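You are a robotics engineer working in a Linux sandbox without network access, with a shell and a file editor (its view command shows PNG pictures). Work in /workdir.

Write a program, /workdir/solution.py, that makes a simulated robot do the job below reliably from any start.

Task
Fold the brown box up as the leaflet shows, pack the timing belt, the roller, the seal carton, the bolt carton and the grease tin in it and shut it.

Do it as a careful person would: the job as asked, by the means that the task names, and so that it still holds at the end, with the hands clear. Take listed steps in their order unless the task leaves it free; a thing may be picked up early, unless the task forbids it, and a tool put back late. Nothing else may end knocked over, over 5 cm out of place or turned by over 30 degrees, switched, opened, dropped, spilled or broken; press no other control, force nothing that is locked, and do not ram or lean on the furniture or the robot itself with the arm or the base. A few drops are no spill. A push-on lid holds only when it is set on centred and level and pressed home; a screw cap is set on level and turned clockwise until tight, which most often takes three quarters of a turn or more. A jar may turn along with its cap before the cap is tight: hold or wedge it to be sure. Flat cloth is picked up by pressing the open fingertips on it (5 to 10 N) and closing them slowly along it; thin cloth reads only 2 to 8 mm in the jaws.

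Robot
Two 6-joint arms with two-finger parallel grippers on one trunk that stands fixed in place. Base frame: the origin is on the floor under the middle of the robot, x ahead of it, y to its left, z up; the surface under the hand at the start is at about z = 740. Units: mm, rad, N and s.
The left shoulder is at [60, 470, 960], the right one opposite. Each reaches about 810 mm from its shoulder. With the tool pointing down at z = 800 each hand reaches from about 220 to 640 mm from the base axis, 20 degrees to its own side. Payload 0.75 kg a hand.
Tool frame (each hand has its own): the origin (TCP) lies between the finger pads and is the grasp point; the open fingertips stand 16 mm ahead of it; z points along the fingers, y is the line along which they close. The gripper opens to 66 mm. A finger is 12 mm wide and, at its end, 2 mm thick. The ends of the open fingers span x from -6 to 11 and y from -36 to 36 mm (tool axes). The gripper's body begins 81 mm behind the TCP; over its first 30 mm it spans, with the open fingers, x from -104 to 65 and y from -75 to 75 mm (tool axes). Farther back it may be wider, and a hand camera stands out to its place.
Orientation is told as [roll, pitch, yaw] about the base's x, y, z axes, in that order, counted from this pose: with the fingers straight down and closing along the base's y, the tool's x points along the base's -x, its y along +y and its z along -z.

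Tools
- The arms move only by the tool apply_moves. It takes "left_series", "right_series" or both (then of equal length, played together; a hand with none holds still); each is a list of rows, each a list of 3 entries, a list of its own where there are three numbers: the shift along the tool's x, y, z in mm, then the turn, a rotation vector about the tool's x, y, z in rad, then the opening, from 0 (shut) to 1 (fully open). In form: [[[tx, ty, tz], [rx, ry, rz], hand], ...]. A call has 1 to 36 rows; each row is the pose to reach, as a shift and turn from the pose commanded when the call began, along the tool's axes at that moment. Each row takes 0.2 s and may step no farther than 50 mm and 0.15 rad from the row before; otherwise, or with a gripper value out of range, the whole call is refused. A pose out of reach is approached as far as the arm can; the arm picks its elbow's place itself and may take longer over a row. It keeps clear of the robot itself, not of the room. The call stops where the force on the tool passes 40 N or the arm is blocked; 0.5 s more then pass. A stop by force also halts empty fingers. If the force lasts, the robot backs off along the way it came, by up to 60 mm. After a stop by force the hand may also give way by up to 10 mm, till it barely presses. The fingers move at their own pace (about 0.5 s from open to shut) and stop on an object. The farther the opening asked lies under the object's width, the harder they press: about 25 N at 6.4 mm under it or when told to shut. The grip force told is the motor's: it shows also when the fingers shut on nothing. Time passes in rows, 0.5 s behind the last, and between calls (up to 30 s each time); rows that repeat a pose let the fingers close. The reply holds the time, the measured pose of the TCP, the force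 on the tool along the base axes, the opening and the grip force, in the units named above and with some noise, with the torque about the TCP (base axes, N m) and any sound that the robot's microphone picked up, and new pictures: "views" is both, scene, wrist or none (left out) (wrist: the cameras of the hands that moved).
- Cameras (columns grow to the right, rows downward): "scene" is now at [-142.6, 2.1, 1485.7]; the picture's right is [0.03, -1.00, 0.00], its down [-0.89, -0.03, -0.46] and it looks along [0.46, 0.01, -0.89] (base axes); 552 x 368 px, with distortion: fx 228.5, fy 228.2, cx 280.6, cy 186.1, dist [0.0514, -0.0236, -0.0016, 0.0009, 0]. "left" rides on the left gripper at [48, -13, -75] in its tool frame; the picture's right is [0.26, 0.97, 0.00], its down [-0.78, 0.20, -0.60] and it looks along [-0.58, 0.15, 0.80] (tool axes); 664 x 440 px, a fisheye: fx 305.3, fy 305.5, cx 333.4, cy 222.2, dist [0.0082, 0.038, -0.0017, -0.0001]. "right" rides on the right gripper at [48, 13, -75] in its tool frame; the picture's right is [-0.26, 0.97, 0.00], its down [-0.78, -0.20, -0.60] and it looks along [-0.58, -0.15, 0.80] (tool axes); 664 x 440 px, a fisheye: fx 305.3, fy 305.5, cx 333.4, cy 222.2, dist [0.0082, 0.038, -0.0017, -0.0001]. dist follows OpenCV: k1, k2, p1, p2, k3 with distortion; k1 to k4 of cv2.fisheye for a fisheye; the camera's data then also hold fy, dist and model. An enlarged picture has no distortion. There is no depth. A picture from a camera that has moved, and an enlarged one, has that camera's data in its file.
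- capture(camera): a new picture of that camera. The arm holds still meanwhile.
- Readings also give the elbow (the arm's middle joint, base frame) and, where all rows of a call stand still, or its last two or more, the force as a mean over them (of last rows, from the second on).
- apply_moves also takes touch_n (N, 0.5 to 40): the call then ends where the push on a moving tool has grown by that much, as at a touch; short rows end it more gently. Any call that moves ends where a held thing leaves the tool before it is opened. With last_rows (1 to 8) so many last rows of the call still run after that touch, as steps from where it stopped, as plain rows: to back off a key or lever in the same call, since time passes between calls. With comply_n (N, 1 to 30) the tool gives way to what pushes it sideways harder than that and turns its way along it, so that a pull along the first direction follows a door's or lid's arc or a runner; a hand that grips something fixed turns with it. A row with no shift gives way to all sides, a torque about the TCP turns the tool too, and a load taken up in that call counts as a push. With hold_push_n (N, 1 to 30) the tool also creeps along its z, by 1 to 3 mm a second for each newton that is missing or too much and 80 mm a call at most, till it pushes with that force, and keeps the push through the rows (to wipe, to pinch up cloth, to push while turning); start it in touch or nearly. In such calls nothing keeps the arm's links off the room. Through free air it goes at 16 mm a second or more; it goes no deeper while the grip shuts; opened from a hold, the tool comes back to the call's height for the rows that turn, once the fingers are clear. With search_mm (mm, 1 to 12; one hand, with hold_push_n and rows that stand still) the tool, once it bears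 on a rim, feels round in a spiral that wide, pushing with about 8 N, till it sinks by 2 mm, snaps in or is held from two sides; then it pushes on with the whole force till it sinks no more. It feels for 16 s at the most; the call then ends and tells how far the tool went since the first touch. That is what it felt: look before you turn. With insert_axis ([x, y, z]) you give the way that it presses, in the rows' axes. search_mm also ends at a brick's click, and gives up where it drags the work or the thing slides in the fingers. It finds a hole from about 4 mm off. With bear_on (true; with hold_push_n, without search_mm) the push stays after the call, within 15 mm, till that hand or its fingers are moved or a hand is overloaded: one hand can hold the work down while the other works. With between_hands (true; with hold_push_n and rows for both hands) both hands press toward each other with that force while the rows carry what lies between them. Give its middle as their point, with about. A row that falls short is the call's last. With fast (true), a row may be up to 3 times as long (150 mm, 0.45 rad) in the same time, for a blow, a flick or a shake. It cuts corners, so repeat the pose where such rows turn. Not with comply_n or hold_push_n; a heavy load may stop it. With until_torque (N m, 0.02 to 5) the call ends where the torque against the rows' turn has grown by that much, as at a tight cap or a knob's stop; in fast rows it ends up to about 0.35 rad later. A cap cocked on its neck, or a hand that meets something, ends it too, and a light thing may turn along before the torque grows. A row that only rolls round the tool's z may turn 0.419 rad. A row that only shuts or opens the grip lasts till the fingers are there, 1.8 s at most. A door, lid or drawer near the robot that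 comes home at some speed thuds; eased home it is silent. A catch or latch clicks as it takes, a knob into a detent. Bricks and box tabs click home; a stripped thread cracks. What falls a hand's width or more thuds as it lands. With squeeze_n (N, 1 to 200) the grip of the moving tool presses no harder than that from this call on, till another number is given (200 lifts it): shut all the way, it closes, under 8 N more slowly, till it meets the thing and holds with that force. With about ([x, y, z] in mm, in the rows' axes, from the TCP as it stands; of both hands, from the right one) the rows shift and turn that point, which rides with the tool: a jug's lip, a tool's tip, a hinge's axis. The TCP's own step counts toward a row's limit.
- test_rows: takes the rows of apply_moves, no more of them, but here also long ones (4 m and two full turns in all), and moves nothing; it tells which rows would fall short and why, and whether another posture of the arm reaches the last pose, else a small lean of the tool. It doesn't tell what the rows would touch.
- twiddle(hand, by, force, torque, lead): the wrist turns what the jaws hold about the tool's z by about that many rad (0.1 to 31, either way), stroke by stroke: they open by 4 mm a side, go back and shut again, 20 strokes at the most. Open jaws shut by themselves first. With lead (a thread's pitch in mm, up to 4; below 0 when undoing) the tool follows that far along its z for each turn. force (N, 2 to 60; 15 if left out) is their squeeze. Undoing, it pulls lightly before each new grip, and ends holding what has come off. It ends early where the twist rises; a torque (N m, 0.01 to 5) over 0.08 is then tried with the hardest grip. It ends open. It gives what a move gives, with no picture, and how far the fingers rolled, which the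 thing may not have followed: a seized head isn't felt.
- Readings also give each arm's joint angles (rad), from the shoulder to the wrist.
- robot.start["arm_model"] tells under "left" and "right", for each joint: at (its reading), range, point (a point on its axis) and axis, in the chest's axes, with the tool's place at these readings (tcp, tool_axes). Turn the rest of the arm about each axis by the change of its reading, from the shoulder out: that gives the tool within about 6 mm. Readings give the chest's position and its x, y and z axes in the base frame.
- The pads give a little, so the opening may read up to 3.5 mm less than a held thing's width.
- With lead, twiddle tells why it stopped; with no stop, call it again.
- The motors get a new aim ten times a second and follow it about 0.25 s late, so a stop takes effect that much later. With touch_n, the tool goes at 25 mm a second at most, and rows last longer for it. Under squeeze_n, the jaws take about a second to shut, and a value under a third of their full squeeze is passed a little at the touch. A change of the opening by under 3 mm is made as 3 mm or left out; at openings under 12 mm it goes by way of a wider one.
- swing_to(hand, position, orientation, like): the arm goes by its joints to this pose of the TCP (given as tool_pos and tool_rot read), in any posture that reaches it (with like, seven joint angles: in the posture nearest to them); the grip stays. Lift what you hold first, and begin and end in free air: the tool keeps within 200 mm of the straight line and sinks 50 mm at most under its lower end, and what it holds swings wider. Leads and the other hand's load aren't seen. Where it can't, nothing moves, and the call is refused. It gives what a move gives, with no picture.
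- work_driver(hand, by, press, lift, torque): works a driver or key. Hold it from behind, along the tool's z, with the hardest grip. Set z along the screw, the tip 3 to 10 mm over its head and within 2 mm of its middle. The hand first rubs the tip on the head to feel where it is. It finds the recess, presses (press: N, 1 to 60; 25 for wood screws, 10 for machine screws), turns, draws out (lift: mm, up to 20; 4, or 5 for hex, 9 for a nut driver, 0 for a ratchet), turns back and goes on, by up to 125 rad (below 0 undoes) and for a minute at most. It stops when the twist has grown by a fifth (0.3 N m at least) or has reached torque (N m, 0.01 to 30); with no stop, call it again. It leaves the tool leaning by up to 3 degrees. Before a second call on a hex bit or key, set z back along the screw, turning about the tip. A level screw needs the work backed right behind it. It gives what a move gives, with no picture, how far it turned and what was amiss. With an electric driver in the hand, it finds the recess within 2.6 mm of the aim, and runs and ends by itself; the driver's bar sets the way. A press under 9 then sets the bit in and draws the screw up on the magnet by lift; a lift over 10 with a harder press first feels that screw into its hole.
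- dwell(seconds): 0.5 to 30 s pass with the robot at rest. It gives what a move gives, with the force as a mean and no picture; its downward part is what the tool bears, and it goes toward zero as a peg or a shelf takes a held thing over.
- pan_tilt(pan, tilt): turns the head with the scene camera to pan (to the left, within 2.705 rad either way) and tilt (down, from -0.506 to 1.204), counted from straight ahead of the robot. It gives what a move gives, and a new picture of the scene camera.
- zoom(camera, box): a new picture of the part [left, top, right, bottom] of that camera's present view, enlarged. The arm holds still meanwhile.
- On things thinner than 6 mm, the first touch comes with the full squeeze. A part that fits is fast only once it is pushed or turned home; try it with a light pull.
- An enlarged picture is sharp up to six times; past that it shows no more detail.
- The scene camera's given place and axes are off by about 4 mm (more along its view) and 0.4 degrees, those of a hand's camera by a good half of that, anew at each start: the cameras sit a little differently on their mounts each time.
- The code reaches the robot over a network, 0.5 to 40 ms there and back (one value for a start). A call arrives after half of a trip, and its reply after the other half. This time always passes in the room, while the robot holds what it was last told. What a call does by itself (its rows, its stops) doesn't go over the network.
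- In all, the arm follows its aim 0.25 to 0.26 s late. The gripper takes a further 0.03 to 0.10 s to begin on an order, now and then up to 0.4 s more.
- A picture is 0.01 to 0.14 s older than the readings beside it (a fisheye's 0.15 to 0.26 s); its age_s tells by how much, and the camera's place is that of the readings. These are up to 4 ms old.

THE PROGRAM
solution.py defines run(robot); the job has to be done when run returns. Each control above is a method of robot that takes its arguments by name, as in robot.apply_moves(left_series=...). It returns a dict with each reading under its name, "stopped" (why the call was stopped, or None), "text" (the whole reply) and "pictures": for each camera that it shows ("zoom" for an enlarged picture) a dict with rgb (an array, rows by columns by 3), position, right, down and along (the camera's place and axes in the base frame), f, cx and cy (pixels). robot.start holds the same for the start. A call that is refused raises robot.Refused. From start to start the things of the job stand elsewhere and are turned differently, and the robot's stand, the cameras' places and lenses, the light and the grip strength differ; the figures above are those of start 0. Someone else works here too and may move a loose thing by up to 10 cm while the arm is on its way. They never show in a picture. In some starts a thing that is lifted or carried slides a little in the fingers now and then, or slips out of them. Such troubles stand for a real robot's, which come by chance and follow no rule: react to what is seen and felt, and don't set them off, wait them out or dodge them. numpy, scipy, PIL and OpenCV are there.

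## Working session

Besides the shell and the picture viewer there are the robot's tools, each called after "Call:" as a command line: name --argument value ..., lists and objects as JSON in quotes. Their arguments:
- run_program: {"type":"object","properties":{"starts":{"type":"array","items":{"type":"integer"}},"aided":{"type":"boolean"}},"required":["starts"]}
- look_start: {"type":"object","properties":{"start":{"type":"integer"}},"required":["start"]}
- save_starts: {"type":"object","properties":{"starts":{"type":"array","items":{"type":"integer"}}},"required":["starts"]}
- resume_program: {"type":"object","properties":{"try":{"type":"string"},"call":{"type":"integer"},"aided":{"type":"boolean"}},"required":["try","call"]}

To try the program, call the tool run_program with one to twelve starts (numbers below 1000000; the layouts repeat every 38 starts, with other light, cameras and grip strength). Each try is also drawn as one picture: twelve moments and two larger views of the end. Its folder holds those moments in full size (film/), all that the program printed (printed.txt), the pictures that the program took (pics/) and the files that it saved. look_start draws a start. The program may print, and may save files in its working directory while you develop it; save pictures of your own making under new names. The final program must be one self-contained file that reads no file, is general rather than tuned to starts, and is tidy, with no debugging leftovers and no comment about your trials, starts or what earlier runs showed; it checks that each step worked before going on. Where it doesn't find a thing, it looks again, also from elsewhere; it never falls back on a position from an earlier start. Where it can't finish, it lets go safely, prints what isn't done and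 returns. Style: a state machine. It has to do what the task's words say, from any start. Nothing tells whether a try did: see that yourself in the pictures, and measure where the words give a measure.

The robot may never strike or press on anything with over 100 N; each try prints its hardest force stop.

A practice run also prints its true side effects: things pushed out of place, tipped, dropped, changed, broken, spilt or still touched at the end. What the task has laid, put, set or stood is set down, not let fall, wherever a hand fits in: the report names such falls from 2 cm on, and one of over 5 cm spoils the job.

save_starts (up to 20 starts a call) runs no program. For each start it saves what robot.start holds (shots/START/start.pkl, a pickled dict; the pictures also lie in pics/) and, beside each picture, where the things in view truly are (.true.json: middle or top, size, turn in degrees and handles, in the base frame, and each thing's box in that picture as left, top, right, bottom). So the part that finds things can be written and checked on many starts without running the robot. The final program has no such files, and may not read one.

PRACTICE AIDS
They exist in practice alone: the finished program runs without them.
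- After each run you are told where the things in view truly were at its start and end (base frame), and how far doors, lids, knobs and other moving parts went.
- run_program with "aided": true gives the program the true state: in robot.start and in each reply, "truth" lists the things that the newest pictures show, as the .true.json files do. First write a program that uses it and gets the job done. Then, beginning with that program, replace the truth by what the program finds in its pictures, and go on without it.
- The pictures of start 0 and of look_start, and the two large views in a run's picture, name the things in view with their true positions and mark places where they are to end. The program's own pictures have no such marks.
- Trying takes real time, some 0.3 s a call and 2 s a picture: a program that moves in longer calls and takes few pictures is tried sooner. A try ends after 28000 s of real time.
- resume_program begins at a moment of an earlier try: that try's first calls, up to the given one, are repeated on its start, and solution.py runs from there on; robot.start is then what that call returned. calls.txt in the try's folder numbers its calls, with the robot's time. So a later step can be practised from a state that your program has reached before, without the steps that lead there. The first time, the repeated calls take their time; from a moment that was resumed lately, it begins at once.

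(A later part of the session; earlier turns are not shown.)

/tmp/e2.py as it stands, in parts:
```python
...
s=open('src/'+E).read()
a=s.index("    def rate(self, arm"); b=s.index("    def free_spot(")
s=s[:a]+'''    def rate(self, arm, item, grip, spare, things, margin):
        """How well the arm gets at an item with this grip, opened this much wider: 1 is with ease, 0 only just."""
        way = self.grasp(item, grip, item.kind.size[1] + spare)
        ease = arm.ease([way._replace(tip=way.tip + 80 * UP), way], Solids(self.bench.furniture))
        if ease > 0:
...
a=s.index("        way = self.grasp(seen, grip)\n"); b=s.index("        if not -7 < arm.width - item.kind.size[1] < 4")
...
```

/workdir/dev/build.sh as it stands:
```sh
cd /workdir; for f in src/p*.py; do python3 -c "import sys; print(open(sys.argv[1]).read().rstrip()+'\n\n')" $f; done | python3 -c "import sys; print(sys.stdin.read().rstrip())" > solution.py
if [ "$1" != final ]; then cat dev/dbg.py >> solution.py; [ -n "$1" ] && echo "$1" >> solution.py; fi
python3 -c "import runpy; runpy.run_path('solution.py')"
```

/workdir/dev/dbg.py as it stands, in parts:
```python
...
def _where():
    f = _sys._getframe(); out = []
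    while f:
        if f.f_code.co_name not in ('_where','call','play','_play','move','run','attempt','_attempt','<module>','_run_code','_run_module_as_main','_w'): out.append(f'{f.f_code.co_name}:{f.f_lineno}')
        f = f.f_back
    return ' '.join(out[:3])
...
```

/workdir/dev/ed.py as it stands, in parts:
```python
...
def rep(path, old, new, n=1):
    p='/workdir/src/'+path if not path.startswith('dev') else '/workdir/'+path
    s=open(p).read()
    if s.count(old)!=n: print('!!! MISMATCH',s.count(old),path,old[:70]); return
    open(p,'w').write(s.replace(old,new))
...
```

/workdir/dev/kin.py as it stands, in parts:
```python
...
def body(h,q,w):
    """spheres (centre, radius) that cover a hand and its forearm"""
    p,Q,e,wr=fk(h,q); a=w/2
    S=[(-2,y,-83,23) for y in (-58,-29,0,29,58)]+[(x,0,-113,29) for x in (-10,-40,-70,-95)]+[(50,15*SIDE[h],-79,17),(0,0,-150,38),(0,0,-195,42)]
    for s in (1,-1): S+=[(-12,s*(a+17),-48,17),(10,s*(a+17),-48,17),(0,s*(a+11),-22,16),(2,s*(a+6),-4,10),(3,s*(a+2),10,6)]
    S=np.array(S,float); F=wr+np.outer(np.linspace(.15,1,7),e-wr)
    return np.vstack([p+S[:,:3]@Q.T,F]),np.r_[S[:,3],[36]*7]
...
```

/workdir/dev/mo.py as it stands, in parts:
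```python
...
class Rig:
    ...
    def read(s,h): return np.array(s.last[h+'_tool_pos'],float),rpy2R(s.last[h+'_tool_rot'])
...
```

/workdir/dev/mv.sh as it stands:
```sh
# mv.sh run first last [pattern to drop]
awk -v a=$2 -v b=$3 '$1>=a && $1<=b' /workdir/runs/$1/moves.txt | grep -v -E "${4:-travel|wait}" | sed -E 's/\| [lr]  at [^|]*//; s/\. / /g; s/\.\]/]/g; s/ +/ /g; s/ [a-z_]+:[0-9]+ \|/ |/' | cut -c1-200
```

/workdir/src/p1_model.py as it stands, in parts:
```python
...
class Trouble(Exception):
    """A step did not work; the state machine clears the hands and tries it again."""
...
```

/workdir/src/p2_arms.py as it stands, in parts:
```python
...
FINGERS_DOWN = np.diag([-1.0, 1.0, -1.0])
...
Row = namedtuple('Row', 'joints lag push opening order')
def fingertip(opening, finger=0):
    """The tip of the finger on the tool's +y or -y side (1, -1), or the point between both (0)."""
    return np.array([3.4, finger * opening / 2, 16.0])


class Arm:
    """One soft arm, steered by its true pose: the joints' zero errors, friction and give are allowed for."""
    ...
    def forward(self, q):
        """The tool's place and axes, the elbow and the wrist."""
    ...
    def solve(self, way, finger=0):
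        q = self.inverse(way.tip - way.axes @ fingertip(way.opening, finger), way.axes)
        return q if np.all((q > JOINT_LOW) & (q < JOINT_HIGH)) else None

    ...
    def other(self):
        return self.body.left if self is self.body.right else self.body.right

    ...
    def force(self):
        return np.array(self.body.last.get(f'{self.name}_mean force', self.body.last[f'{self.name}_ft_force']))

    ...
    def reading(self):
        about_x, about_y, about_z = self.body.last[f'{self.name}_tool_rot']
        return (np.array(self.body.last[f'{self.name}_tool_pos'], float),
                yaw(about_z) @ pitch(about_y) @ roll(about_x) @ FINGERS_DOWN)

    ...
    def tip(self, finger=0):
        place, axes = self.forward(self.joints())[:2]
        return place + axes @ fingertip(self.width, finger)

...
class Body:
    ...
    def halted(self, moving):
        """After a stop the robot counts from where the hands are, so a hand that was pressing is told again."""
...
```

```bash
cd /workdir && cat src/p2_arms.py
```

```text
# ------------------------------------------------------------------------------------------- the arms

UPPER_ARM, ELBOW_BEND, FOREARM, WRIST = np.hypot(59.55, 300), np.arctan2(59.55, 300), 300.0, 200.0
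JOINT_LOW = np.array([-3.03, -1.79, 0.25, -3.0, 0.03, -3.0])
JOINT_HIGH = np.array([3.03, 1.2, 3.08, 3.0, 2.15, 3.0])
COMPLIANCE = np.array([15, 3.3, 3.8, 11, 4.5, 80]) * 1e-3     # rad per N m
LAG_UP = np.array([2, 6, 6, 2, 1, 3]) * 1e-3                  # how far a joint stays behind its aim, rising
LAG_DOWN = np.array([-2, -19, -6, -2, -6, -2]) * 1e-3         # and falling
FINGERS_DOWN = np.diag([-1.0, 1.0, -1.0])
OPEN = 66.0
PLATFORM_EDGE, PLATFORM_TOP = 185.0, 813.0
OWN_BODY = [block((-400, -700, 600), (PLATFORM_EDGE, 700, PLATFORM_TOP)),
            block((0, 410, 800), (120, 530, 1000)), block((0, -530, 800), (120, -410, 1000))]

HAND_SPHERES = np.array([(-2, y, -83, 21) for y in (-57, -29, 0, 29, 57)]
                        + [(x, 0, -113, 28) for x in (-10, -40, -68, -92)]
                        + [(50, 0, -80, 24), (0, 0, -150, 38), (0, 0, -195, 42)], float)
FINGER_SPHERES = np.array([(-14, 14, -48, 15), (10, 14, -48, 15), (0, 9, -24, 14), (2, 6, -5, 9), (3, 2, 10, 6)], float)

# A pose on a straight way: a fingertip's place, the tool's axes, the opening, the force to exert, the rows to take.
Way = namedtuple('Way', 'tip axes opening push rows', defaults=(ZERO, None))
# One row: the true joint angles wanted, the lag and push allowed for, the opening, the joint angles to ask for.
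Row = namedtuple('Row', 'joints lag push opening order')


def fingertip(opening, finger=0):
    """The tip of the finger on the tool's +y or -y side (1, -1), or the point between both (0)."""
    return np.array([3.4, finger * opening / 2, 16.0])


class Arm:
    """One soft arm, steered by its true pose: the joints' zero errors, friction and give are allowed for."""

    def __init__(self, body, name):
        self.body, self.name = body, name
        self.sign = 1.0 if name == 'right' else -1.0
        self.shoulder = np.array([60.0, -self.sign * 470, 960.0])
        self.offsets = np.zeros(6)
        self.load = np.zeros((0, 4))
        self.sent = self.reading()
        self.row = Row(self.joints(), (LAG_UP + LAG_DOWN) / 2, ZERO, self.width, None)

    # ---- kinematics

    def forward(self, q):
        """The tool's place and axes, the elbow and the wrist."""
        swing = yaw(self.sign * q[0])
        elbow = self.shoulder + swing @ pitch(q[1] + ELBOW_BEND)[:, 2] * UPPER_ARM
        forearm = swing @ pitch(q[1] + q[2])
        wrist = elbow + forearm[:, 2] * FOREARM
        axes = forearm @ yaw(self.sign * q[3]) @ pitch(q[4]) @ yaw(self.sign * q[5])
        return wrist + axes[:, 2] * WRIST, axes, elbow, wrist

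    def inverse(self, place, axes):
        wrist = place - axes[:, 2] * WRIST - self.shoulder
        cosine = np.clip((wrist @ wrist - UPPER_ARM ** 2 - FOREARM ** 2) / (2 * UPPER_ARM * FOREARM), -1, 1)
        bend, swing = np.arccos(cosine), np.arctan2(wrist[1], wrist[0])
        lift = (np.arctan2(np.hypot(*wrist[:2]), wrist[2])
                - np.arctan2(FOREARM * np.sin(bend), UPPER_ARM + FOREARM * cosine))
        m = (yaw(swing) @ pitch(lift + bend)).T @ axes
        return np.array([self.sign * swing, lift - ELBOW_BEND, bend + ELBOW_BEND,
                         self.sign * np.arctan2(m[1, 2], m[0, 2]), np.arccos(np.clip(m[2, 2], -1, 1)),
                         self.sign * np.arctan2(m[2, 1], -m[2, 0])])

    def solve(self, way, finger=0):
        q = self.inverse(way.tip - way.axes @ fingertip(way.opening, finger), way.axes)
        return q if np.all((q > JOINT_LOW) & (q < JOINT_HIGH)) else None

    def jacobian(self, q):
        place, axes, elbow, wrist = self.forward(q)
        swing = yaw(self.sign * q[0])
        forearm = swing @ pitch(q[1] + q[2])
        joint_axes = np.array([self.sign * UP, swing[:, 1], swing[:, 1], self.sign * forearm[:, 2],
                               (forearm @ yaw(self.sign * q[3]))[:, 1], self.sign * axes[:, 2]])
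        levers = place - np.array([self.shoulder, self.shoulder, elbow, wrist, wrist, wrist])
        return np.c_[np.cross(joint_axes, levers) / 1000, joint_axes].T

    def spheres(self, q=None, opening=None):
        """Spheres (x, y, z, radius) that cover the hand, what it carries and the arm."""
        place, axes, elbow, wrist = self.forward(self.row.joints if q is None else q)
        finger = FINGER_SPHERES + (0, (self.row.opening if opening is None else opening) / 2, 0, 0)
        hand = np.vstack([finger, finger * (1, -1, 1, 1), HAND_SPHERES, self.load])
        hand[:, :3] = hand[:, :3] @ axes.T + place
        links = np.vstack([np.linspace(wrist, elbow, 7)[1:], np.linspace(elbow, self.shoulder, 7)[1:4]])
        return np.vstack([hand, np.c_[links, np.full(len(links), 38)]])

    # ---- readings

    @property
    def other(self):
        return self.body.left if self is self.body.right else self.body.right

    @property
    def width(self):
        return min(OPEN, self.body.last[f'{self.name}_grip_width'])

    @property
    def squeeze(self):
        return self.body.last[f'{self.name}_grasp_force']

    @property
    def force(self):
        return np.array(self.body.last.get(f'{self.name}_mean force', self.body.last[f'{self.name}_ft_force']))

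    @property
    def axes(self):
        return self.forward(self.row.joints)[1]

    def reading(self):
        about_x, about_y, about_z = self.body.last[f'{self.name}_tool_rot']
        return (np.array(self.body.last[f'{self.name}_tool_pos'], float),
                yaw(about_z) @ pitch(about_y) @ roll(about_x) @ FINGERS_DOWN)

    def joints(self):
        q = np.delete(self.body.last[f'{self.name}_joint angles'], 2)
        (place, axes), (rough_place, rough_axes) = self.reading(), self.forward(q)[:2]
        j = self.jacobian(q)
        error = np.r_[(place - rough_place) / 1000, rotation_vector(axes @ rough_axes.T)]
        return q + np.linalg.solve(j.T @ j + 1e-4 * np.eye(6), j.T @ error) + self.offsets

    def tip(self, finger=0):
        place, axes = self.forward(self.joints())[:2]
        return place + axes @ fingertip(self.width, finger)

    def set_offsets(self, offsets):
        self.row = self.row._replace(joints=self.row.joints + offsets - self.offsets)
        self.offsets = offsets

    # ---- planning

    def line(self, ways, finger=0, step=25, turn=0.1):
        """Rows that take a fingertip straight from pose to pose."""
        q, lag, push, opening, _ = self.row
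        place, axes = self.forward(q)[:2]
        tip, rows = place + axes @ fingertip(opening, finger), []
        for way in ways:
            spin = rotation_vector(axes.T @ way.axes)
            count = way.rows or int(np.ceil(max(
                1, np.linalg.norm(way.tip - tip) / step, np.linalg.norm(spin) / turn,
                np.linalg.norm(way.push - push) / 6, abs(finger * (way.opening - opening)) / 6)))
            for u in np.arange(1, count + 1) / count:
                now = Way(tip + u * (way.tip - tip), axes @ rotation(u * spin),
                          opening + u * (way.opening - opening), push + u * (way.push - push))
                goal = self.solve(now, finger)
                if goal is None or np.abs(goal - q).max() > 1.5:
                    raise Trouble(f'a pose is out of the {self.name} hand\'s reach')
                lag, q = np.clip(lag + 4 * (goal - q), LAG_DOWN, LAG_UP), goal
                lever = now.axes @ fingertip(now.opening, finger) / 1000
                torque = self.jacobian(q).T @ np.r_[now.push, np.cross(lever, now.push)]
                rows.append(Row(q, lag, now.push, now.opening, q - self.offsets + lag + COMPLIANCE * torque))
            tip, axes, opening, push = way[:4]
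        return rows

    def clearance(self, q, opening, solids):
        spheres = self.spheres(q, opening)
        return min(solids.distance(spheres), sphere_gap(spheres, self.other.spheres()))

    def ease(self, ways, solids, finger=0, room=20):
        """How far a run of poses keeps from the joints' limits and from obstacles: 1 is ample, 0 is not at all."""
        limits, free, before = 1.0, 1.0, None
        for way in ways:
            q = self.solve(way, finger)
            if q is None or (before is not None and np.abs(q - before).max() > 2):
                return -9.0
            limits = min(limits, min(*(q - JOINT_LOW), *(JOINT_HIGH - q), q[2] - JOINT_LOW[2] - 0.15) / 0.3)
            free, before = min(free, self.clearance(q, way.opening, solids) / room), q
        return 0.9 * min(limits, free) + 0.1 * max(limits, free)

    def between(self, a, b, fine=1):
        stride = np.linalg.norm(self.forward(a)[0] - self.forward(b)[0])
        return np.linspace(a, b, 1 + int(np.ceil(fine * max(1, np.abs(b - a).sum() / 0.2, stride / 35))))[1:]

    def route(self, goal, opening, solids, margin):
        """Joint angles to pass on a free way to `goal`, found by growing a tree from each end."""
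        start, random = self.row.joints, np.random.default_rng(0)
        ends = [(q, self.clearance(q, opening, solids)) for q in (start, goal)]

        def free(a, b):
            return all(self.clearance(q, opening, solids)
                       > min(margin, *(room - 2 + 20 * np.abs(q - end)[:3].sum() for end, room in ends))
                       for q in random.permutation(self.between(a, b, 2)))

        if free(start, goal):
            return [goal]
        trees = [[start]], [[goal]]
        for n in range(500):
            spread = min(1.0, 0.15 + n / 120)
            q = start + np.clip(random.uniform(-0.3, 1.3), 0, 1) * (goal - start)
            q = q + spread * random.normal((-0.1, -0.3, 0, 0, 0, 0), (0.25, 0.2, 0.25, 0.3, 0.3, 0.4))
            q = np.clip(q, JOINT_LOW + 0.12, JOINT_HIGH - 0.05)
            if self.clearance(q, opening, solids) < margin / 2:
                continue
            joined = []
            for tree in trees:
                nearest = min(tree, key=lambda path: np.abs(path[-1] - q) @ (3, 3, 3, 1, 1, 0.5))
                branch = next((path for path in (tree[0], nearest) if free(path[-1], q)), None)
                if branch:
                    tree.append(branch + [q])
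                    joined.append(tree[-1])
            if len(joined) == 2:
                return joined[0][1:] + joined[1][-2::-1]
        raise Trouble(f'no free way for the {self.name} hand')

    # ---- moving

    def move(self, *ways, finger=0, step=25, turn=0.1, **options):
        if not self.body.play({self: self.line(ways, finger, step, turn)}, **options):
            self.body.play({self: self.line(ways[-1:], finger, step, turn)}, **options)

    def shift(self, by, opening=None, push=ZERO, rows=None, **options):
        """Move from where the hand truly is, keeping its orientation."""
        opening = self.row.opening if opening is None else opening
        self.move(Way(self.tip() + by, self.axes, opening, push, rows), **options)

    def travel(self, way, solids, finger=0, margin=15):
        """Go to a pose through free air."""
        goal = self.solve(way, finger)
        if goal is None:
            raise Trouble(f'a pose is out of the {self.name} hand\'s reach')
        q, rows = self.row.joints, []
        for corner in self.route(goal, self.width if len(self.load) else way.opening, solids, margin):
            lag = np.clip(self.row.lag + 4 * (corner - q), LAG_DOWN, LAG_UP)
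            rows += [Row(p, lag, ZERO, way.opening, p - self.offsets + lag) for p in [*self.between(q, corner), corner]]
            q = corner
        self.body.play({self: rows})

    def wait(self, seconds, **options):
        self.body.play({self: [self.row._replace(order=None)] * max(1, round(seconds / 0.2))}, **options)

    def descend(self, way, levels, finger=0):
        """Go down toward a pose by stages, taking up the arm's error on the way; returns the pose to ask for."""
        bias = np.zeros(3)
        for stage, level in enumerate(levels):
            self.move(way._replace(tip=way.tip + level * UP + bias), finger=finger, step=10)
            error = way.tip + level * UP - self.tip(finger)
            if stage and error[2] < -9:
                raise Trouble(f'the {self.name} hand came down on something')
            bias += 0.8 * error
        return way._replace(tip=way.tip + bias)

    def bear(self, way, force, finger=0):
        """Come down on something and push until the motors report this force; returns the push that this takes."""
        push = way.push - 0.6 * force * UP
        self.move(way._replace(push=push), way._replace(push=push, rows=3), finger=finger, step=5)
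        push = push - np.clip(force - self.force[2], 0, 0.6 * force) * UP
        self.move(way._replace(push=push), finger=finger)
        return push


class Body:
    """Both arms and the link to the robot."""

    def __init__(self, robot):
        self.robot, self.last, self.clicks = robot, robot.start, 0
        self.left, self.right = self.arms = Arm(self, 'left'), Arm(self, 'right')

    def play(self, plans, **options):
        """Run rows on one arm or both. False: card slid out of the fingers. Any other stop raises Trouble."""
        series = {arm: self.fill(arm, rows) for arm, rows in plans.items()}
        length = max(map(len, series.values()))
        for first in range(0, length, 36):
            part = {arm: (steps + steps[-1:] * length)[first:min(first + 36, length)] for arm, steps in series.items()}
            for arm, steps in part.items():
                start, axes = arm.sent
                options[f'{arm.name}_series'] = [
                    [(axes.T @ (place - start)).tolist(), rotation_vector(axes.T @ turned).tolist(),
                     float(np.clip(row.opening / OPEN, 0, 1))] for (place, turned), row in steps]
            self.last = self.robot.apply_moves(**options)
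            for arm, steps in part.items():
                arm.sent, arm.row = steps[-1]
            self.clicks += sum(line.count('click') for line in self.last['text'].split('\n') if 'heard' in line)
            if self.last['stopped'] or 'out of reach' in self.last['text']:
                return self.halted(series)
        return True

    @staticmethod
    def fill(arm, rows):
        """The tool poses to ask for, with more of them wherever a row would be too long."""
        (place, axes), steps = arm.sent, []
        for row in rows:
            goal, goal_axes = (place, axes) if row.order is None else arm.forward(row.order)[:2]
            spin = rotation_vector(axes.T @ goal_axes)
            count = 1 + int(max(np.linalg.norm(goal - place) / 48, np.linalg.norm(spin) / 0.145))
            steps += [((place + u * (goal - place), axes @ rotation(u * spin)), row)
                      for u in np.arange(1, count + 1) / count]
            place, axes = goal, goal_axes
        return steps

    def halted(self, moving):
        """After a stop the robot counts from where the hands are, so a hand that was pressing is told again."""
        stopped, slipped = self.last['stopped'], 'held thing' in self.last['text']
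        pressing = {arm: [arm.row._replace(order=arm.inverse(*arm.sent))] * 2 for arm in self.arms if arm not in moving}
        for arm in self.arms if stopped else moving:
            arm.sent = arm.reading()
            if arm in moving or not slipped:
                arm.row = arm.row._replace(joints=arm.joints(), push=ZERO)
        if not slipped:
            raise Trouble(f'a move was stopped: {stopped or "out of reach"}')
        if pressing and not self.play(pressing):
            self.play(pressing)
        if any(len(arm.load) for arm in moving):
            raise Trouble('a part slipped out of the fingers')
        return False
```

```bash
cd /workdir && sed -n '80,120p' dev/dbg.py | cut -c1-330 | head -30; grep -n "_play0 = " -A16 dev/dbg.py | cut -c1-300; sed -n '/== calibrate/,/== raise the near side/p' runs/136_start40/printed.txt | cut -c1-240
```

```text
def _play(s, plans, **o):
    want = {a: rows[-1] for a, rows in plans.items()}
    try: return _play0(s, plans, **o)
    finally:
        out = [f'{_N[0]} {_where()}']
        for a in s.arms:
            row = want.get(a, a.row); P, A = a.forward(row.joints)[:2]; w = P + A @ fingertip(0)
            if a in want or row.push.any(): out.append(f"| {a.name[0]}{'*' if a in want else ' '} at {(w - (0, 0, TABLE)).round()} err {(a.tip() - w).round(1)} push {row.push.round()} F {np.array(s.last[a.name + '_ft_force']).round()} w {a.width:.1f}/{row.opening:.0f} g {a.squeeze:.0f}")
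        with open('moves.txt', 'a') as f: f.write(' '.join(out) + ' # ' + _angs() + '\n')
Body.play = _play
def _state(job):
    b = job.bench; plain = lambda v: {k: x for k, x in v.__dict__.items() if k not in ('view', 'body', 'kind')}
    return dict(arms=[dict(offsets=a.offsets, sent=a.sent, row=tuple(a.row)) for a in job.body.arms], todo=list(job.todo), errors=b.errors, bent=set(b.bent), leaflet=b.leaflet, edge=b.edge,
                box=b.box and (b.box.place, b.box.angles), furniture=[tuple(x) for x in b.furniture], items=[(i.name, i.foot, i.turn, i.stance) for i in b.items.values()],
                overview=b.overview and {k: v for k, v in plain(b.overview).items() if k not in ('colours', 'rgb')}, plan=b.floor_plan and plain(b.floor_plan), last={k: v for k, v in job.body.last.items() if k != 'pictures'}, n=_N[0], seen=dict(_SEEN))
def _restore(job, d):
    b = job.bench
    for a, x in zip(job.body.arms, d['arms']): a.offsets, a.sent, a.row = x['offsets'], x['sent'], Row(*x['row'])
    job.todo = [s for s in job.states if list(job.states).index(s) >= list(job.states).index(globals().get('FROM') or d['todo'][0])]
    b.errors, b.bent, b.leaflet = d['errors'], d['bent'], d['leaflet']; b.box = Box(*d['box'][0], d['box'][1]); b.furniture = [Solid(*x) for x in d['furniture']]
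    b.items = {i[0]: Item(*i) for i in d['items']}; b.overview = View.__new__(View); b.overview.nearest = 0; b.overview.__dict__.update(d['overview']); b.floor_plan = Patch.__new__(Patch); b.floor_plan.__dict__.update(d['plan'])
    job.body.last = d['last']; _N[0] = d['n']; _SEEN.update(d['seen']); b.edge = d.get('edge') or (262 if d['leaflet'][0] > 650 else 195)
_attempt0 = Job.attempt
def _attempt(s, state):
    s.right.wait(0.2); L = s.body.last
    print(f'== {state} @call {_N[0]} t={L["clock"]:.0f}')
    _pk.dump(_state(s), open(f"st_{L['clock']:.1f}_{L['right_tool_pos'][0]:.0f}.pkl", 'wb'))
    if state == STOP_AT or sum(s.failures.values()) >= MAX_FAIL: return 'end'
    return _attempt0(s, state)
Job.attempt = _attempt
79:_play0 = Body.play
80-def _play(s, plans, **o):
81-    want = {a: rows[-1] for a, rows in plans.items()}
82-    try: return _play0(s, plans, **o)
83-    finally:
84-        out = [f'{_N[0]} {_where()}']
85-        for a in s.arms:
86-            row = want.get(a, a.row); P, A = a.forward(row.joints)[:2]; w = P + A @ fingertip(0)
87-            if a in want or row.push.any(): out.append(f"| {a.name[0]}{'*' if a in want else ' '} at {(w - (0, 0, TABLE)).round()} err {(a.tip() - w).round(1)} push {row.push.round()} F {np.array(s.last[a.name + '_ft_force']).round()} w {a.width:.1f}/{row.opening:.0f} g {a.squeeze:.0f}")
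88-        with open('moves.txt', 'a') as f: f.write(' '.join(out) + ' # ' + _angs() + '\n')
89-Body.play = _play
90-def _state(job):
91-    b = job.bench; plain = lambda v: {k: x for k, x in v.__dict__.items() if k not in ('view', 'body', 'kind')}
92-    return dict(arms=[dict(offsets=a.offsets, sent=a.sent, row=tuple(a.row)) for a in job.body.arms], todo=list(job.todo), errors=b.errors, bent=set(b.bent), leaflet=b.leaflet, edge=b.edge,
93-                box=b.box and (b.box.place, b.box.angles), furniture=[tuple(x) for x in b.furniture], items=[(i.name, i.foot, i.turn, i.stance) for i in b.items.values()],
94-                overview=b.overview and {k: v for k, v in plain(b.overview).items() if k not in ('colours', 'rgb')}, plan=b.floor_plan and plain(b.floor_plan), last={k: v for k, v in job.body.last.items() if k != 'pictures'}, n=_N[0], seen=dict(_SEEN))
95-def _restore(job, d):
== calibrate the arms @call 8 t=12
  look0[9] s q=0.99 at [ 463.  -156.9   22.2] err [13.6  4.3  0.4]
  look1[52] s q=0.99 at [ 462.9 -156.9   22.3] err [13.5  4.3  0.4]
  map_table[56] (array([672., -51.]), np.float64(262.0), [np.float64(-742.0)], [np.float64(592.0)], {'timi': [578.0, -442.0], 'roll': [346.0, -388.0], 'seal': [553.0, 195.0], 'bolt': [351.0, 249.0], 'grea': [645.0, 348.0]}, {'scene': array(
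== raise the far side @call 57 t=107
  look2[58] s q=0.99 at [ 446.  -162.3   21.5] err [-3.4 -1.1 -0.4]
  spot sK seal carton [551.8 195.1 740. ] [-1.2 -1.9 -1.5]
  plan[59] ('seal carton', np.float64(0.91), 'left', (90, 10), array([460., 390., 740.]))
  spot lK seal carton [551.9 195.1 740. ] [-1.1 -1.9 -0.6]
  look3[76] s q=0.99 at [ 446.1 -162.3   21.5] err [-3.3 -1.1 -0.4]
  spot sK bolt carton [350.1 248.7 740. ] [ 0.1 -0.3  0.2]
  plan[77] ('bolt carton', np.float64(0.98), 'left', (90, 0), array([360., 370., 740.]))
  spot lK bolt carton [349.3 248.2 740. ] [-0.7 -0.8 -0.1]
  look4[93] s q=0.99 at [ 446.1 -162.3   21.5] err [-3.3 -1.1 -0.4]
  drag[100] [385. -60.   0.]
  look5[103] s q=0.99 at [402.8 -77.    6.7] err [-2.8 -0.8 -0.5]
  drag[110] [385. -60.   0.]
  look6[113] s q=0.99 at [388.1 -61.3   1.4] err [-2.7 -0.7 -0.6]
  look7[120] r q=0.99 at [388.8 -62.4   1.5] err [-2.8 -0.8 -0.5] fs=0/0 ffe=0/0 fbe=1/0
  look8[132] r q=1.00 at [386.1 -64.3   0.5] err [-2.5 -0.7 -0.4] fs=13/14 ffe=-0/0 fbe=1/0
  look9[144] r q=0.99 at [383.  -66.4  -0.7] err [-2.4 -0.8 -0.4] fs=24/26 ffe=-1/0 fbe=2/0
  look10[163] r q=0.99 at [382.8 -66.6  -0.8] err [-2.6 -0.6 -0.4] fs=92/92 ffe=-41/-40 fbe=-40/-40
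== raise the near side @call 166 t=313
```

```bash
cd /workdir && sh dev/mv.sh 136_start40 166 235 NOTHING | cut -c1-170; ls runs/136_start40; sed -n '190,195p' runs/136_start40/calls.txt | cut -c1-400
```

```text
166 | r* at [ 280 -500 280] err [-4.7 2.2 1.3] push [0 0 0] F [ 2 -0 0] w 65.5/66 g 0 # fs=92 fbe=-40
167 travel:528 park:1180 | l* at [280 500 280] err [-1.9 -0.2 0.3] push [0 0 0] F [3 1 1] w 65.5/66 g 0 # 
169 travel:528 approach:1166 | r* at [382 -92 70] err [-0.8 3.7 3 ] push [0 0 0] F [-2 -3 0] w 65.5/66 g 0 # fs=92 ffe=-40 fbe=-40
170 approach:1168 drag:1234 | r* at [382 -92 14] err [-1.3 2.7 0.9] push [0 0 0] F [0 0 1] w 65.5/66 g 0 # fs=92 ffe=-40 fbe=-40
171 travel:528 approach:1166 | l* at [386 168 70] err [-2.8 -3.5 -0.6] push [0 0 0] F [-2 2 1] w 65.5/66 g 0 # fs=92
172 approach:1168 drag:1234 | l* at [386 168 14] err [-3.2 -2.4 0.8] push [0 0 0] F [0 1 1] w 65.5/66 g 0 # fs=92
173 drag:1235 bring:1945 | l* at [386 168 4] err [-5.7 -0.2 -0.7] push [ 0 0 -12] F [-4 4 21] w 65.1/66 g 0 | r* at [382 -92 4] err [-3.1 0.1 0.5] push [ 0 0 -12] F [-3 -
174 drag:1257 bring:1945 | l* at [437 175 3] err [-0.5 -1 0.2] push [ 8 -0 -15] F [-10 2 17] w 65.5/66 g 0 | r* at [437 -85 5] err [ 2.6 -1.2 -0.2] push [ 5 1 -10] F [-8 
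175 drag:1263 bring:1945 | l* at [436 174 73] err [-1.3 -2.4 -1.4] push [0 0 0] F [ 0 0 -2] w 65.5/66 g 0 | r* at [440 -86 74] err [ 1 0 -3.1] push [0 0 0] F [ 1 1 -2] w 
176 travel:528 park:1180 | l* at [280 500 280] err [-0.7 1.1 -1.1] push [0 0 0] F [ 3 0 -0] w 65.5/66 g 0 # fs=91 ffe=-40 fbe=-40
177 travel:528 park:1180 | r* at [ 280 -500 280] err [-1.1 0.4 1.2] push [0 0 0] F [ 3 -2 0] w 65.5/66 g 0 # 
179 travel:528 approach:1166 | l* at [439 -5 70] err [-2.9 -1.9 0.3] push [0 0 0] F [-2 2 1] w 65.5/66 g 0 # fs=91 ffe=-40 fbe=-40
180 approach:1168 hold:1198 | l* at [439 -5 17] err [-2.1 -2 -0.7] push [0 0 0] F [-2 3 2] w 65.5/66 g 0 # fs=91 fbe=-40
181 bear:547 hold:1199 | l* at [439 -5 7] err [-2.4 -2.2 -0.5] push [ 0 0 -16] F [-7 7 20] w 65.1/66 g 0 # fs=91 fbe=-40
182 bear:549 hold:1199 | l* at [439 -5 7] err [-2.2 -2.4 -0.5] push [ 0 0 -21] F [-3 5 24] w 65.1/66 g 0 # fs=91 fbe=-40
183 travel:528 peer:1215 | r* at [ 438 -140 90] err [-1.2 1.5 0.6] push [0 0 0] F [-3 -1 0] w 65.5/66 g 0 # fs=91 ffe=-40 fbe=-40
185 wait:531 wrist:1025 | r* at [ 438 -140 90] err [-1.1 1.6 0.7] push [0 0 0] F [-3 -2 1] w 65.5/66 g 0 # fs=91 ffe=-40 fbe=-40
186 travel:528 approach:1166 | r* at [ 315 -111 57] err [1.8 1 1.4] push [0 0 0] F [ 3 4 -2] w 65.5/66 g 0 # fs=91 fbe=-40
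187 approach:1168 pinch:1309 | r* at [ 315 -111 13] err [ 0.3 -0.1 3.8] push [0 0 0] F [-0 -0 1] w 65.5/66 g 0 # fs=91 fbe=-40
188 pinch:1311 raise_flap:1387 | r* at [ 315 -111 4] err [-1.8 -3.1 1.4] push [ 0 0 -10] F [-2 -5 20] w 65.5/66 g 0 # fs=91 fbe=-40
189 pinch:1311 raise_flap:1387 | r* at [ 315 -111 5] err [-1 -2.2 1.1] push [ 0 0 -10] F [-5 -8 18] w 64.8/66 g 0 # fs=91 fbe=-40
190 pinch:1316 raise_flap:1387 | r* at [ 318 -111 2] err [-4.4 -0.8 1.6] push [ 0 0 -10] F [-6 -6 14] w 59.6/59 g 2 # fs=91 fbe=-40
191 pinch:1318 raise_flap:1387 | r* at [ 320 -111 2] err [-3.5 -1.2 1.2] push [ 10 -0 -20] F [-14 -6 26] w 52.9/49 g 9 # fs=91 fbe=-40
193 halted:602 pinch:1326 | l* at [439 -5 7] err [-1 -2.8 -0.2] push [ 0 0 -21] F [-1 1 20] w 65.5/66 g 0 # fs=91 fbe=-40 ns=20
193 pinch:1326 raise_flap:1387 | r* at [ 330 -111 22] err [-3.1 -0.8 1.2] push [ 10 -0 -20] F [ 1 2 -1] w 44.8/45 g 0 # fs=91 fbe=-40 ns=20
194 pinch:1326 raise_flap:1387 | r* at [ 330 -111 22] err [-1.4 -1.7 -1.8] push [ 10 -0 -20] F [-9 -4 17] w 42.5/45 g 0 # fs=91 fbe=-40 ns=20
195 pinch:1328 raise_flap:1387 | r* at [ 324 -111 27] err [-3.8 -1 1 ] push [ 0 0 -12] F [ 4 -2 9] w 65.1/66 g 0 # fs=91 fbe=-40 ns=20
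196 pinch:1330 raise_flap:1387 | r* at [ 317 -111 67] err [-11.4 5.3 2 ] push [0 0 0] F [ 1 1 -2] w 65.9/66 g 0 # fs=91 fbe=-40 ns=20
197 travel:528 peer:1215 | r* at [ 439 -142 90] err [-10 5.3 0 ] push [0 0 0] F [ 2 0 -2] w 65.9/66 g 0 # fs=91 fbe=-40 ns=20
199 wait:531 wrist:1025 | r* at [ 439 -142 90] err [-9.8 5.6 0.4] push [0 0 0] F [ 1 0 -3] w 65.9/66 g 0 # fs=91 fbe=-40 ns=20
200 travel:528 approach:1166 | r* at [ 316 -111 57] err [-9.4 6 3.1] push [0 0 0] F [ 2 3 -2] w 65.9/66 g 0 # fs=91 fbe=-40 ns=20
201 approach:1168 pinch:1309 | r* at [ 316 -111 13] err [-10.2 3.8 3.6] push [0 0 0] F [-0 1 1] w 65.9/66 g 0 # fs=91 fbe=-40 ns=20
202 pinch:1311 raise_flap:1389 | r* at [ 316 -111 4] err [-12.8 0.6 1.3] push [ 0 0 -10] F [-1 -6 20] w 65.9/66 g 0 # fs=91 fbe=-40 ns=20
203 pinch:1311 raise_flap:1389 | r* at [ 315 -111 5] err [-11.7 1.6 1.7] push [ 0 0 -10] F [-4 -6 14] w 65.5/66 g 0 # fs=91 fbe=-40 ns=16
204 pinch:1316 raise_flap:1389 | r* at [ 321 -111 2] err [-12.8 1.7 1.7] push [ 0 0 -10] F [-3 -4 13] w 54.0/54 g 0 # fs=91 fbe=-40 ns=16
205 pinch:1318 raise_flap:1389 | r* at [ 323 -111 2] err [-5.8 -0.5 1.2] push [ 10 -0 -13] F [-10 -2 14] w 45.9/44 g 10 # fs=91 fbe=-40 ns=16
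206 pinch:1326 raise_flap:1389 | r* at [ 332 -111 18] err [-7.8 -0.2 2.3] push [ 10 -0 -13] F [-12 -6 16] w 41.8/37 g 11 # fs=91 fbe=-40 ns=63
207 pinch:1328 raise_flap:1389 | r* at [ 324 -111 26] err [-5.2 1.2 2 ] push [ 0 0 -12] F [7 2 6] w 65.5/66 g 0 # fs=91 fbe=-40 ns=27
208 pinch:1330 raise_flap:1389 | r* at [ 318 -111 66] err [-12.6 6.1 -0.3] push [0 0 0] F [-0 0 -3] w 65.9/66 g 0 # fs=91 fbe=-40 ns=27
209 travel:528 peer:1215 | r* at [ 439 -142 90] err [-10 8.4 -1.4] push [0 0 0] F [ 2 1 -2] w 65.9/66 g 0 # fs=91 fbe=-40 ns=27
211 wait:531 wrist:1025 | r* at [ 439 -142 90] err [-9.8 8.6 -1.1] push [0 0 0] F [ 1 1 -3] w 65.9/66 g 0 # fs=91 fbe=-40 ns=27
212 travel:528 approach:1166 | r* at [ 320 -111 70] err [-9.6 6.6 1.9] push [0 0 0] F [ 2 3 -1] w 65.9/66 g 0 # fs=91 fbe=-40 ns=27
213 approach:1168 sweep:1356 | r* at [ 320 -111 24] err [-9.4 6.3 3.1] push [0 0 0] F [1 0 2] w 65.9/66 g 0 # fs=91 fbe=-40 ns=27
214 sweep:1357 raise_flap:1391 | r* at [ 329 -111 16] err [0.3 0 2.3] push [ 7 -0 -4] F [-3 -0 2] w 65.9/66 g 0 # fs=91 fbe=-40 ns=27
215 sweep:1361 raise_flap:1391 | r* at [ 330 -111 18] err [-0.5 -0.2 0.6] push [ 7 -0 -4] F [-3 1 -0] w 65.9/66 g 0 # fs=91 fbe=-40 ns=28
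216 sweep:1361 raise_flap:1391 | r* at [ 347 -111 33] err [-8.1 3.2 2.8] push [ 4 -0 1] F [-7 -5 2] w 65.9/66 g 0 # fs=91 fbe=-40 ns=48
217 sweep:1361 raise_flap:1391 | r* at [ 375 -112 40] err [-7.8 6.8 4.7] push [ 7 -0 0] F [-6 -2 3] w 65.9/66 g 0 # fs=91 fbe=-40 ns=84
218 sweep:1361 raise_flap:1391 | r* at [ 398 -112 33] err [-5.3 4.6 2.7] push [ 7 -0 -5] F [-5 -1 4] w 65.9/66 g 0 # fs=91 fbe=-40 ns=124
219 sweep:1361 raise_flap:1391 | r* at [ 406 -112 24] err [-5.4 4.4 3.8] push [ 8 -0 -10] F [-7 -2 13] w 65.9/66 g 0 # fs=91 fbe=-40 ns=140 nfe=-10 nbe=-10
220 sweep:1361 raise_flap:1391 | r* at [ 410 -112 18] err [-5.8 4.4 6 ] push [ 8 -0 -14] F [-9 -4 21] w 65.9/66 g 0 # fs=91 fbe=-40 ns=147 nfe=-26 nbe=-26
221 sweep:1361 raise_flap:1391 | r* at [ 411 -112 16] err [-5.4 4.6 5.9] push [ 7 -0 -15] F [-7 -2 21] w 65.9/66 g 0 # fs=91 fbe=-40 ns=152 nfe=-44 nbe=-44
222 sweep:1361 raise_flap:1391 | r* at [ 411 -112 16] err [-3.1 4.5 1.9] push [ 7 -0 -15] F [-3 1 14] w 65.9/66 g 0 # fs=91 fbe=-40 ns=159 nfe=-70 nbe=-70
223 sweep:1361 raise_flap:1391 | r* at [ 409 -112 18] err [-3.2 2.5 1.1] push [ 7 -0 -15] F [2 6 6] w 65.9/66 g 0 # fs=91 fbe=-40 ns=158 nfe=-69 nbe=-69
224 wait:531 sweep:1366 | r* at [ 409 -112 18] err [-3.6 2 1 ] push [ 7 -0 -15] F [0 5 6] w 65.9/66 g 0 # fs=91 fbe=-40 ns=157 nfe=-68 nbe=-68
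225 sweep:1370 raise_flap:1391 | r* at [ 391 -112 33] err [-2.4 0.9 -1.2] push [ 4 -0 -2] F [ 3 2 -1] w 65.9/66 g 0 # fs=91 fbe=-40 ns=122 nfe=-36 nbe=-36
226 sweep:1370 raise_flap:1391 | r* at [ 371 -112 38] err [-9.8 6.4 -0.7] push [0 0 0] F [ 4 2 -2] w 65.9/66 g 0 # fs=91 fbe=-40 ns=90 nfe=-36 nbe=-36
227 sweep:1373 raise_flap:1391 | r* at [ 359 -112 88] err [-9.3 6.9 2.1] push [0 0 0] F [ 1 0 -3] w 65.9/66 g 0 # fs=91 fbe=-40 ns=90 nfe=-36 nbe=-36
228 travel:528 peer:1215 | r* at [ 440 -142 90] err [-10.8 7.4 0.2] push [0 0 0] F [-3 -2 1] w 65.9/66 g 0 # fs=91 fbe=-40 ns=90 nfe=-36 nbe=-36
230 wait:531 wrist:1025 | r* at [ 440 -142 90] err [-10.7 7.5 0.3] push [0 0 0] F [-3 -1 -0] w 65.9/66 g 0 # fs=91 fbe=-40 ns=90 nfe=-36 nbe=-36
231 travel:528 park:1180 | r* at [ 280 -500 280] err [1.7 4.6 3.4] push [0 0 0] F [3 0 0] w 65.9/66 g 0 # fs=91 fbe=-40 ns=90 nbe=-36
232 lift_off:1173 release:1962 | l* at [439 -8 80] err [ 1 -1.7 -4.2] push [0 0 0] F [ 0 -1 -2] w 65.5/66 g 0 # fs=91 ffe=-40 fbe=-40 ns=90 nfe=-36 nbe=-36
233 | r* at [ 280 -500 280] err [1.2 4.7 3.1] push [0 0 0] F [ 2 -0 1] w 65.9/66 g 0 # fs=91 ffe=-40 fbe=-40 ns=90 nfe=-36 nbe=-36
234 travel:528 park:1180 | l* at [280 500 280] err [-2.9 0.8 0.4] push [0 0 0] F [2 0 1] w 65.5/66 g 0 # nfe=-36
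calls.txt
film
film.png
look000.pkl
look001.pkl
look002.pkl
look003.pkl
look004.pkl
look005.pkl
look006.pkl
look007.pkl
look008.pkl
look009.pkl
look010.pkl
look011.pkl
look012.pkl
look013.pkl
look014.pkl
look015.pkl
look016.pkl
look017.pkl
look018.pkl
look019.pkl
look020.pkl
look021.pkl
look022.pkl
look023.pkl
look024.pkl
look025.pkl
look026.pkl
look027.pkl
look028.pkl
look029.pkl
look030.pkl
look031.pkl
look032.pkl
look033.pkl
look034.pkl
look035.pkl
look036.pkl
look037.pkl
look038.pkl
look039.pkl
look040.pkl
look041.pkl
look042.pkl
look043.pkl
look044.pkl
look045.pkl
look046.pkl
look047.pkl
look048.pkl
look049.pkl
look050.pkl
look051.pkl
look052.pkl
look053.pkl
look054.pkl
look055.pkl
look056.pkl
look057.pkl
look058.pkl
look059.pkl
look060.pkl
look061.pkl
look062.pkl
look063.pkl
look064.pkl
look065.pkl
look066.pkl
look067.pkl
look068.pkl
look069.pkl
look070.pkl
look071.pkl
look072.pkl
look073.pkl
look074.pkl
look075.pkl
look076.pkl
look077.pkl
look078.pkl
look079.pkl
moves.txt
pics
printed.txt
solution.py
st_0.8_376.pkl
st_1003.5_290.pkl
st_106.7_279.pkl
st_1085.8_289.pkl
st_1167.7_290.pkl
st_12.3_281.pkl
st_1250.2_290.pkl
st_1331.8_291.pkl
st_312.7_284.pkl
st_442.6_291.pkl
st_531.7_379.pkl
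st_588.1_290.pkl
st_650.2_382.pkl
st_710.0_289.pkl
st_794.4_291.pkl
st_830.8_395.pkl
st_920.3_290.pkl
190 377.6 s apply_moves
191 379.1 s apply_moves
192 382.5 s apply_moves
193 383.4 s apply_moves
194 384.8 s apply_moves
195 386.1 s apply_moves
```

```bash
cd /workdir && grep -H "NOTE" runs/136_*/printed.txt | grep -v heard | cut -c1-200; sed -n 1,60p src/p1_model.py; cat > dev/trk.py <<'EOF'
import sys,re,glob,numpy as np
for f in sorted(glob.glob('/workdir/runs/'+sys.argv[1]+'/moves.txt')):
    out={'l':[], 'r':[]}
    for l in open(f):
        if 'travel' in l and 'peer' in l:
            m=re.search(r'\| ([lr])\* at \[.*?\] err \[(.*?)\]',l)
            if m: out[m[1]].append((int(l.split()[0]),np.array(m[2].split(),float)))
    print(f.split('/')[-2], *[f"{k}: "+' '.join(f"{np.linalg.norm(e):.0f}" for n,e in v) for k,v in out.items()])
EOF
python3 dev/trk.py '136_*'
```

```text
runs/136_start39/printed.txt:   NOTE[778] stopped in row 3 (left hand): the held thing left the tool shift:516 carry:1749 pack:2076
runs/136_start40/printed.txt:   NOTE[192] stopped in row 11 (right hand): the held thing left the tool pinch:1326 raise_flap:1387 side:1978
runs/136_start47/printed.txt:   NOTE[228] stopped in row 11 (right hand): the force on the tool passed its limit at 40 N pinch:1326 raise_flap:1387 side:1978
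runs/136_start53/printed.txt:   NOTE[821] stopped in row 3 (left hand): the held thing left the tool shift:516 carry:1749 pack:2076
runs/136_start61/printed.txt:   NOTE[139] stopped in row 11 (left hand): the force on the tool passed its limit at 40 N pinch:1326 raise_flap:1387 side:1978
runs/136_start8/printed.txt:   NOTE[508] stopped in row 11 (left hand): the held thing left the tool pinch:1326 raise_flap:1387 wing:2046
"""Fold a die-cut box with two arms, pack five parts into it and shut it.

Lengths are in mm and forces in N; hinge angles and leans are in degrees, joint angles and yaws in rad.
The box frame has its origin on the table under the middle of the box floor, with Y toward the lid.
"Far" and "near" are the box's +X and -X sides.
"""
from collections import Counter, namedtuple
from functools import partial
from itertools import product

import cv2
import numpy as np
from scipy.ndimage import gaussian_filter1d

TABLE = 740.0
ZERO = np.zeros(3)
EX, EY, UP = np.eye(3)


class Trouble(Exception):
    """A step did not work; the state machine clears the hands and tries it again."""


# ------------------------------------------------------------------------------------------- geometry

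def unit(v):
    return np.asarray(v, float) / np.linalg.norm(v)


def rotation(vector):
    return cv2.Rodrigues(np.array(vector, float))[0]


def rotation_vector(matrix):
    return cv2.Rodrigues(np.array(matrix, float))[0].ravel()


def roll(a):
    c, s = np.cos(a), np.sin(a)
    return np.array([[1, 0, 0], [0, c, -s], [0, s, c]])


def pitch(a):
    c, s = np.cos(a), np.sin(a)
    return np.array([[c, 0, s], [0, 1, 0], [-s, 0, c]])


def yaw(a):
    c, s = np.cos(a), np.sin(a)
    return np.array([[c, -s, 0], [s, c, 0], [0, 0, 1]])


def heading(degrees):
    return np.array([np.cos(np.radians(degrees)), np.sin(np.radians(degrees))])


def tool_axes(closing, lean=ZERO):
    """Axes of a hand that points down and closes along `closing`, its wrist tilted by the vector `lean`."""
    y = unit(closing)
    return rotation(np.cross(UP, np.radians(lean))) @ np.column_stack([np.cross(y, -UP), y, -UP])
136_start15 l: 2 1 4 1 3 2 3 2 4 2 3 3 3 2 2 4 6 r: 3 3 4 2 3 1 3 3 2 5 1 4 1 4 3 2 2 2 1 3 1 2
136_start23 l: 2 3 4 3 1 1 2 2 2 2 1 3 2 3 3 3 1 r: 6 4 5 2 2 1 1 3 1 2 3 1 6 3 2 6 3 1 3 2
136_start25 l: 3 2 3 2 2 2 2 3 4 3 2 3 3 3 3 3 r: 0 3 3 2 3 1 3 4 3 7 2 2 2 2 2 1 2 1 1 2 3 2 2
136_start39 l: 1 1 2 2 2 2 1 2 2 2 3 2 2 2 2 3 3 1 4 r: 3 3 2 2 3 1 2 1 1 2 1 1 1 3 2 2 2 2 2 2 2
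136_start40 l: 2 2 1 1 r: 2 3 2 4 2 11 13 13 13 13 13 11 11 12 12 12 14 13 12 15 14 14 15 13 13 12 13 12 12 13 15 12 11 16 15 12 11 14 14 12 12 13 15 13 13
136_start41 l: 5 1 3 1 3 3 1 1 2 3 3 1 2 3 2 1 4 2 r: 4 1 2 2 3 3 2 2 2 2 4 2 3 3 5 2 2 4 3 3 2 2
136_start46 l: 2 2 0 2 1 2 2 3 3 3 5 4 2 1 3 3 2 4 r: 2 1 2 2 2 3 2 4 2 2 6 2 4 2 2 4 1 1 2 1
136_start47 l: 2 2 2 1 4 3 2 3 2 3 2 3 2 2 2 3 3 3 r: 2 2 2 2 4 4 4 3 3 2 3 3 4 3 3 3 2 2 3 3
136_start53 l: 3 2 1 2 4 3 3 3 2 4 3 2 2 4 3 2 1 5 r: 3 1 2 1 2 1 2 0 2 1 2 2 2 2 2 4 1 2 2 2
136_start56 l: 4 1 4 1 3 3 3 4 3 2 3 1 3 3 2 3 4 r: 1 2 0 2 2 2 1 2 1 1 1 2 2 2 1 2 2 1 2 3
136_start61 l: 3 2 2 1 2 1 1 1 2 2 1 1 2 3 2 2 3 r: 2 5 4 4 4 4 6 5 5 4 3 3 4 4 3 3 2 2 2 4 3 2 3
136_start8 l: 2 1 2 1 2 2 2 1 2 1 1 2 3 1 1 4 2 r: 3 1 1 1 3 1 1 2 2 2 3 1 2 3 1 3 2 1 1 1
```

```bash
cd /workdir && cat dev/ed.py && python3 - <<'EOF'
exec(open('/workdir/dev/ed.py').read())
rep(B, """        self.sent = self.reading()
        self.row = Row(""", """        self.sent, self.adrift = self.reading(), False
        self.row = Row(""")
rep(B, """    def travel(self, way, solids, finger=0, margin=15):
        \"\"\"Go to a pose through free air.\"\"\"
        goal = self.solve(way, finger)
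        if goal is None:
            raise Trouble(f'a pose is out of the {self.name} hand\\'s reach')
""", """    def anchor(self):
        \"\"\"Rows count from the commanded pose, which a stop leaves known only roughly: command it outright.\"\"\"
        place, axes = self.sent
        self.adrift = False
        self.body.last = self.body.robot.swing_to(
            hand=self.name, position=place.tolist(), like=list(self.body.last[f'{self.name}_joint angles']),
            orientation=Rotation.from_matrix(axes @ FINGERS_DOWN).as_euler('xyz').tolist())
        if self.body.last['stopped']:
            self.body.halted([self])

    def travel(self, way, solids, finger=0, margin=15):
        \"\"\"Go to a pose through free air.\"\"\"
        goal = self.solve(way, finger)
        if goal is None:
            raise Trouble(f'a pose is out of the {self.name} hand\\'s reach')
        if self.adrift:
            self.anchor()
""")
rep(B, """            arm.sent = arm.reading()
""", """            arm.sent, arm.adrift = arm.reading(), True
""")
rep(A, "from scipy.ndimage import gaussian_filter1d\n", "from scipy.ndimage import gaussian_filter1d\nfrom scipy.spatial.transform import Rotation\n")
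EOF
cat >> dev/dbg.py <<'EOF'
_anchor0 = Arm.anchor
def _anchor(s):
    e = lambda a: (a.tip() - a.forward(a.row.joints)[0] - a.axes @ fingertip(0)).round(1)
    before = e(s), e(s.other), s.other.force.round(), s.body.last['clock']
    _anchor0(s)
    print(f'  anchor[{_N[0]}] {s.name} err {before[0]} -> {e(s)} other {before[1]} -> {e(s.other)} F {before[2]} -> {s.other.force.round()} w {s.width} dt {s.body.last["clock"] - before[3]:.1f}', _where())
Arm.anchor = _anchor
EOF
sh dev/build.sh "MAX_FAIL=9;RUN='136';STOP_AT='fold the near front ear in'"
```

```text
import sys
def rep(path, old, new, n=1):
    p='/workdir/src/'+path if not path.startswith('dev') else '/workdir/'+path
    s=open(p).read()
    if s.count(old)!=n: print('!!! MISMATCH',s.count(old),path,old[:70]); return
    open(p,'w').write(s.replace(old,new))
A,B,C,D,E,F='p1_model.py','p2_arms.py','p3_vision.py','p4_bench.py','p5_skills.py','p6_job.py'
```

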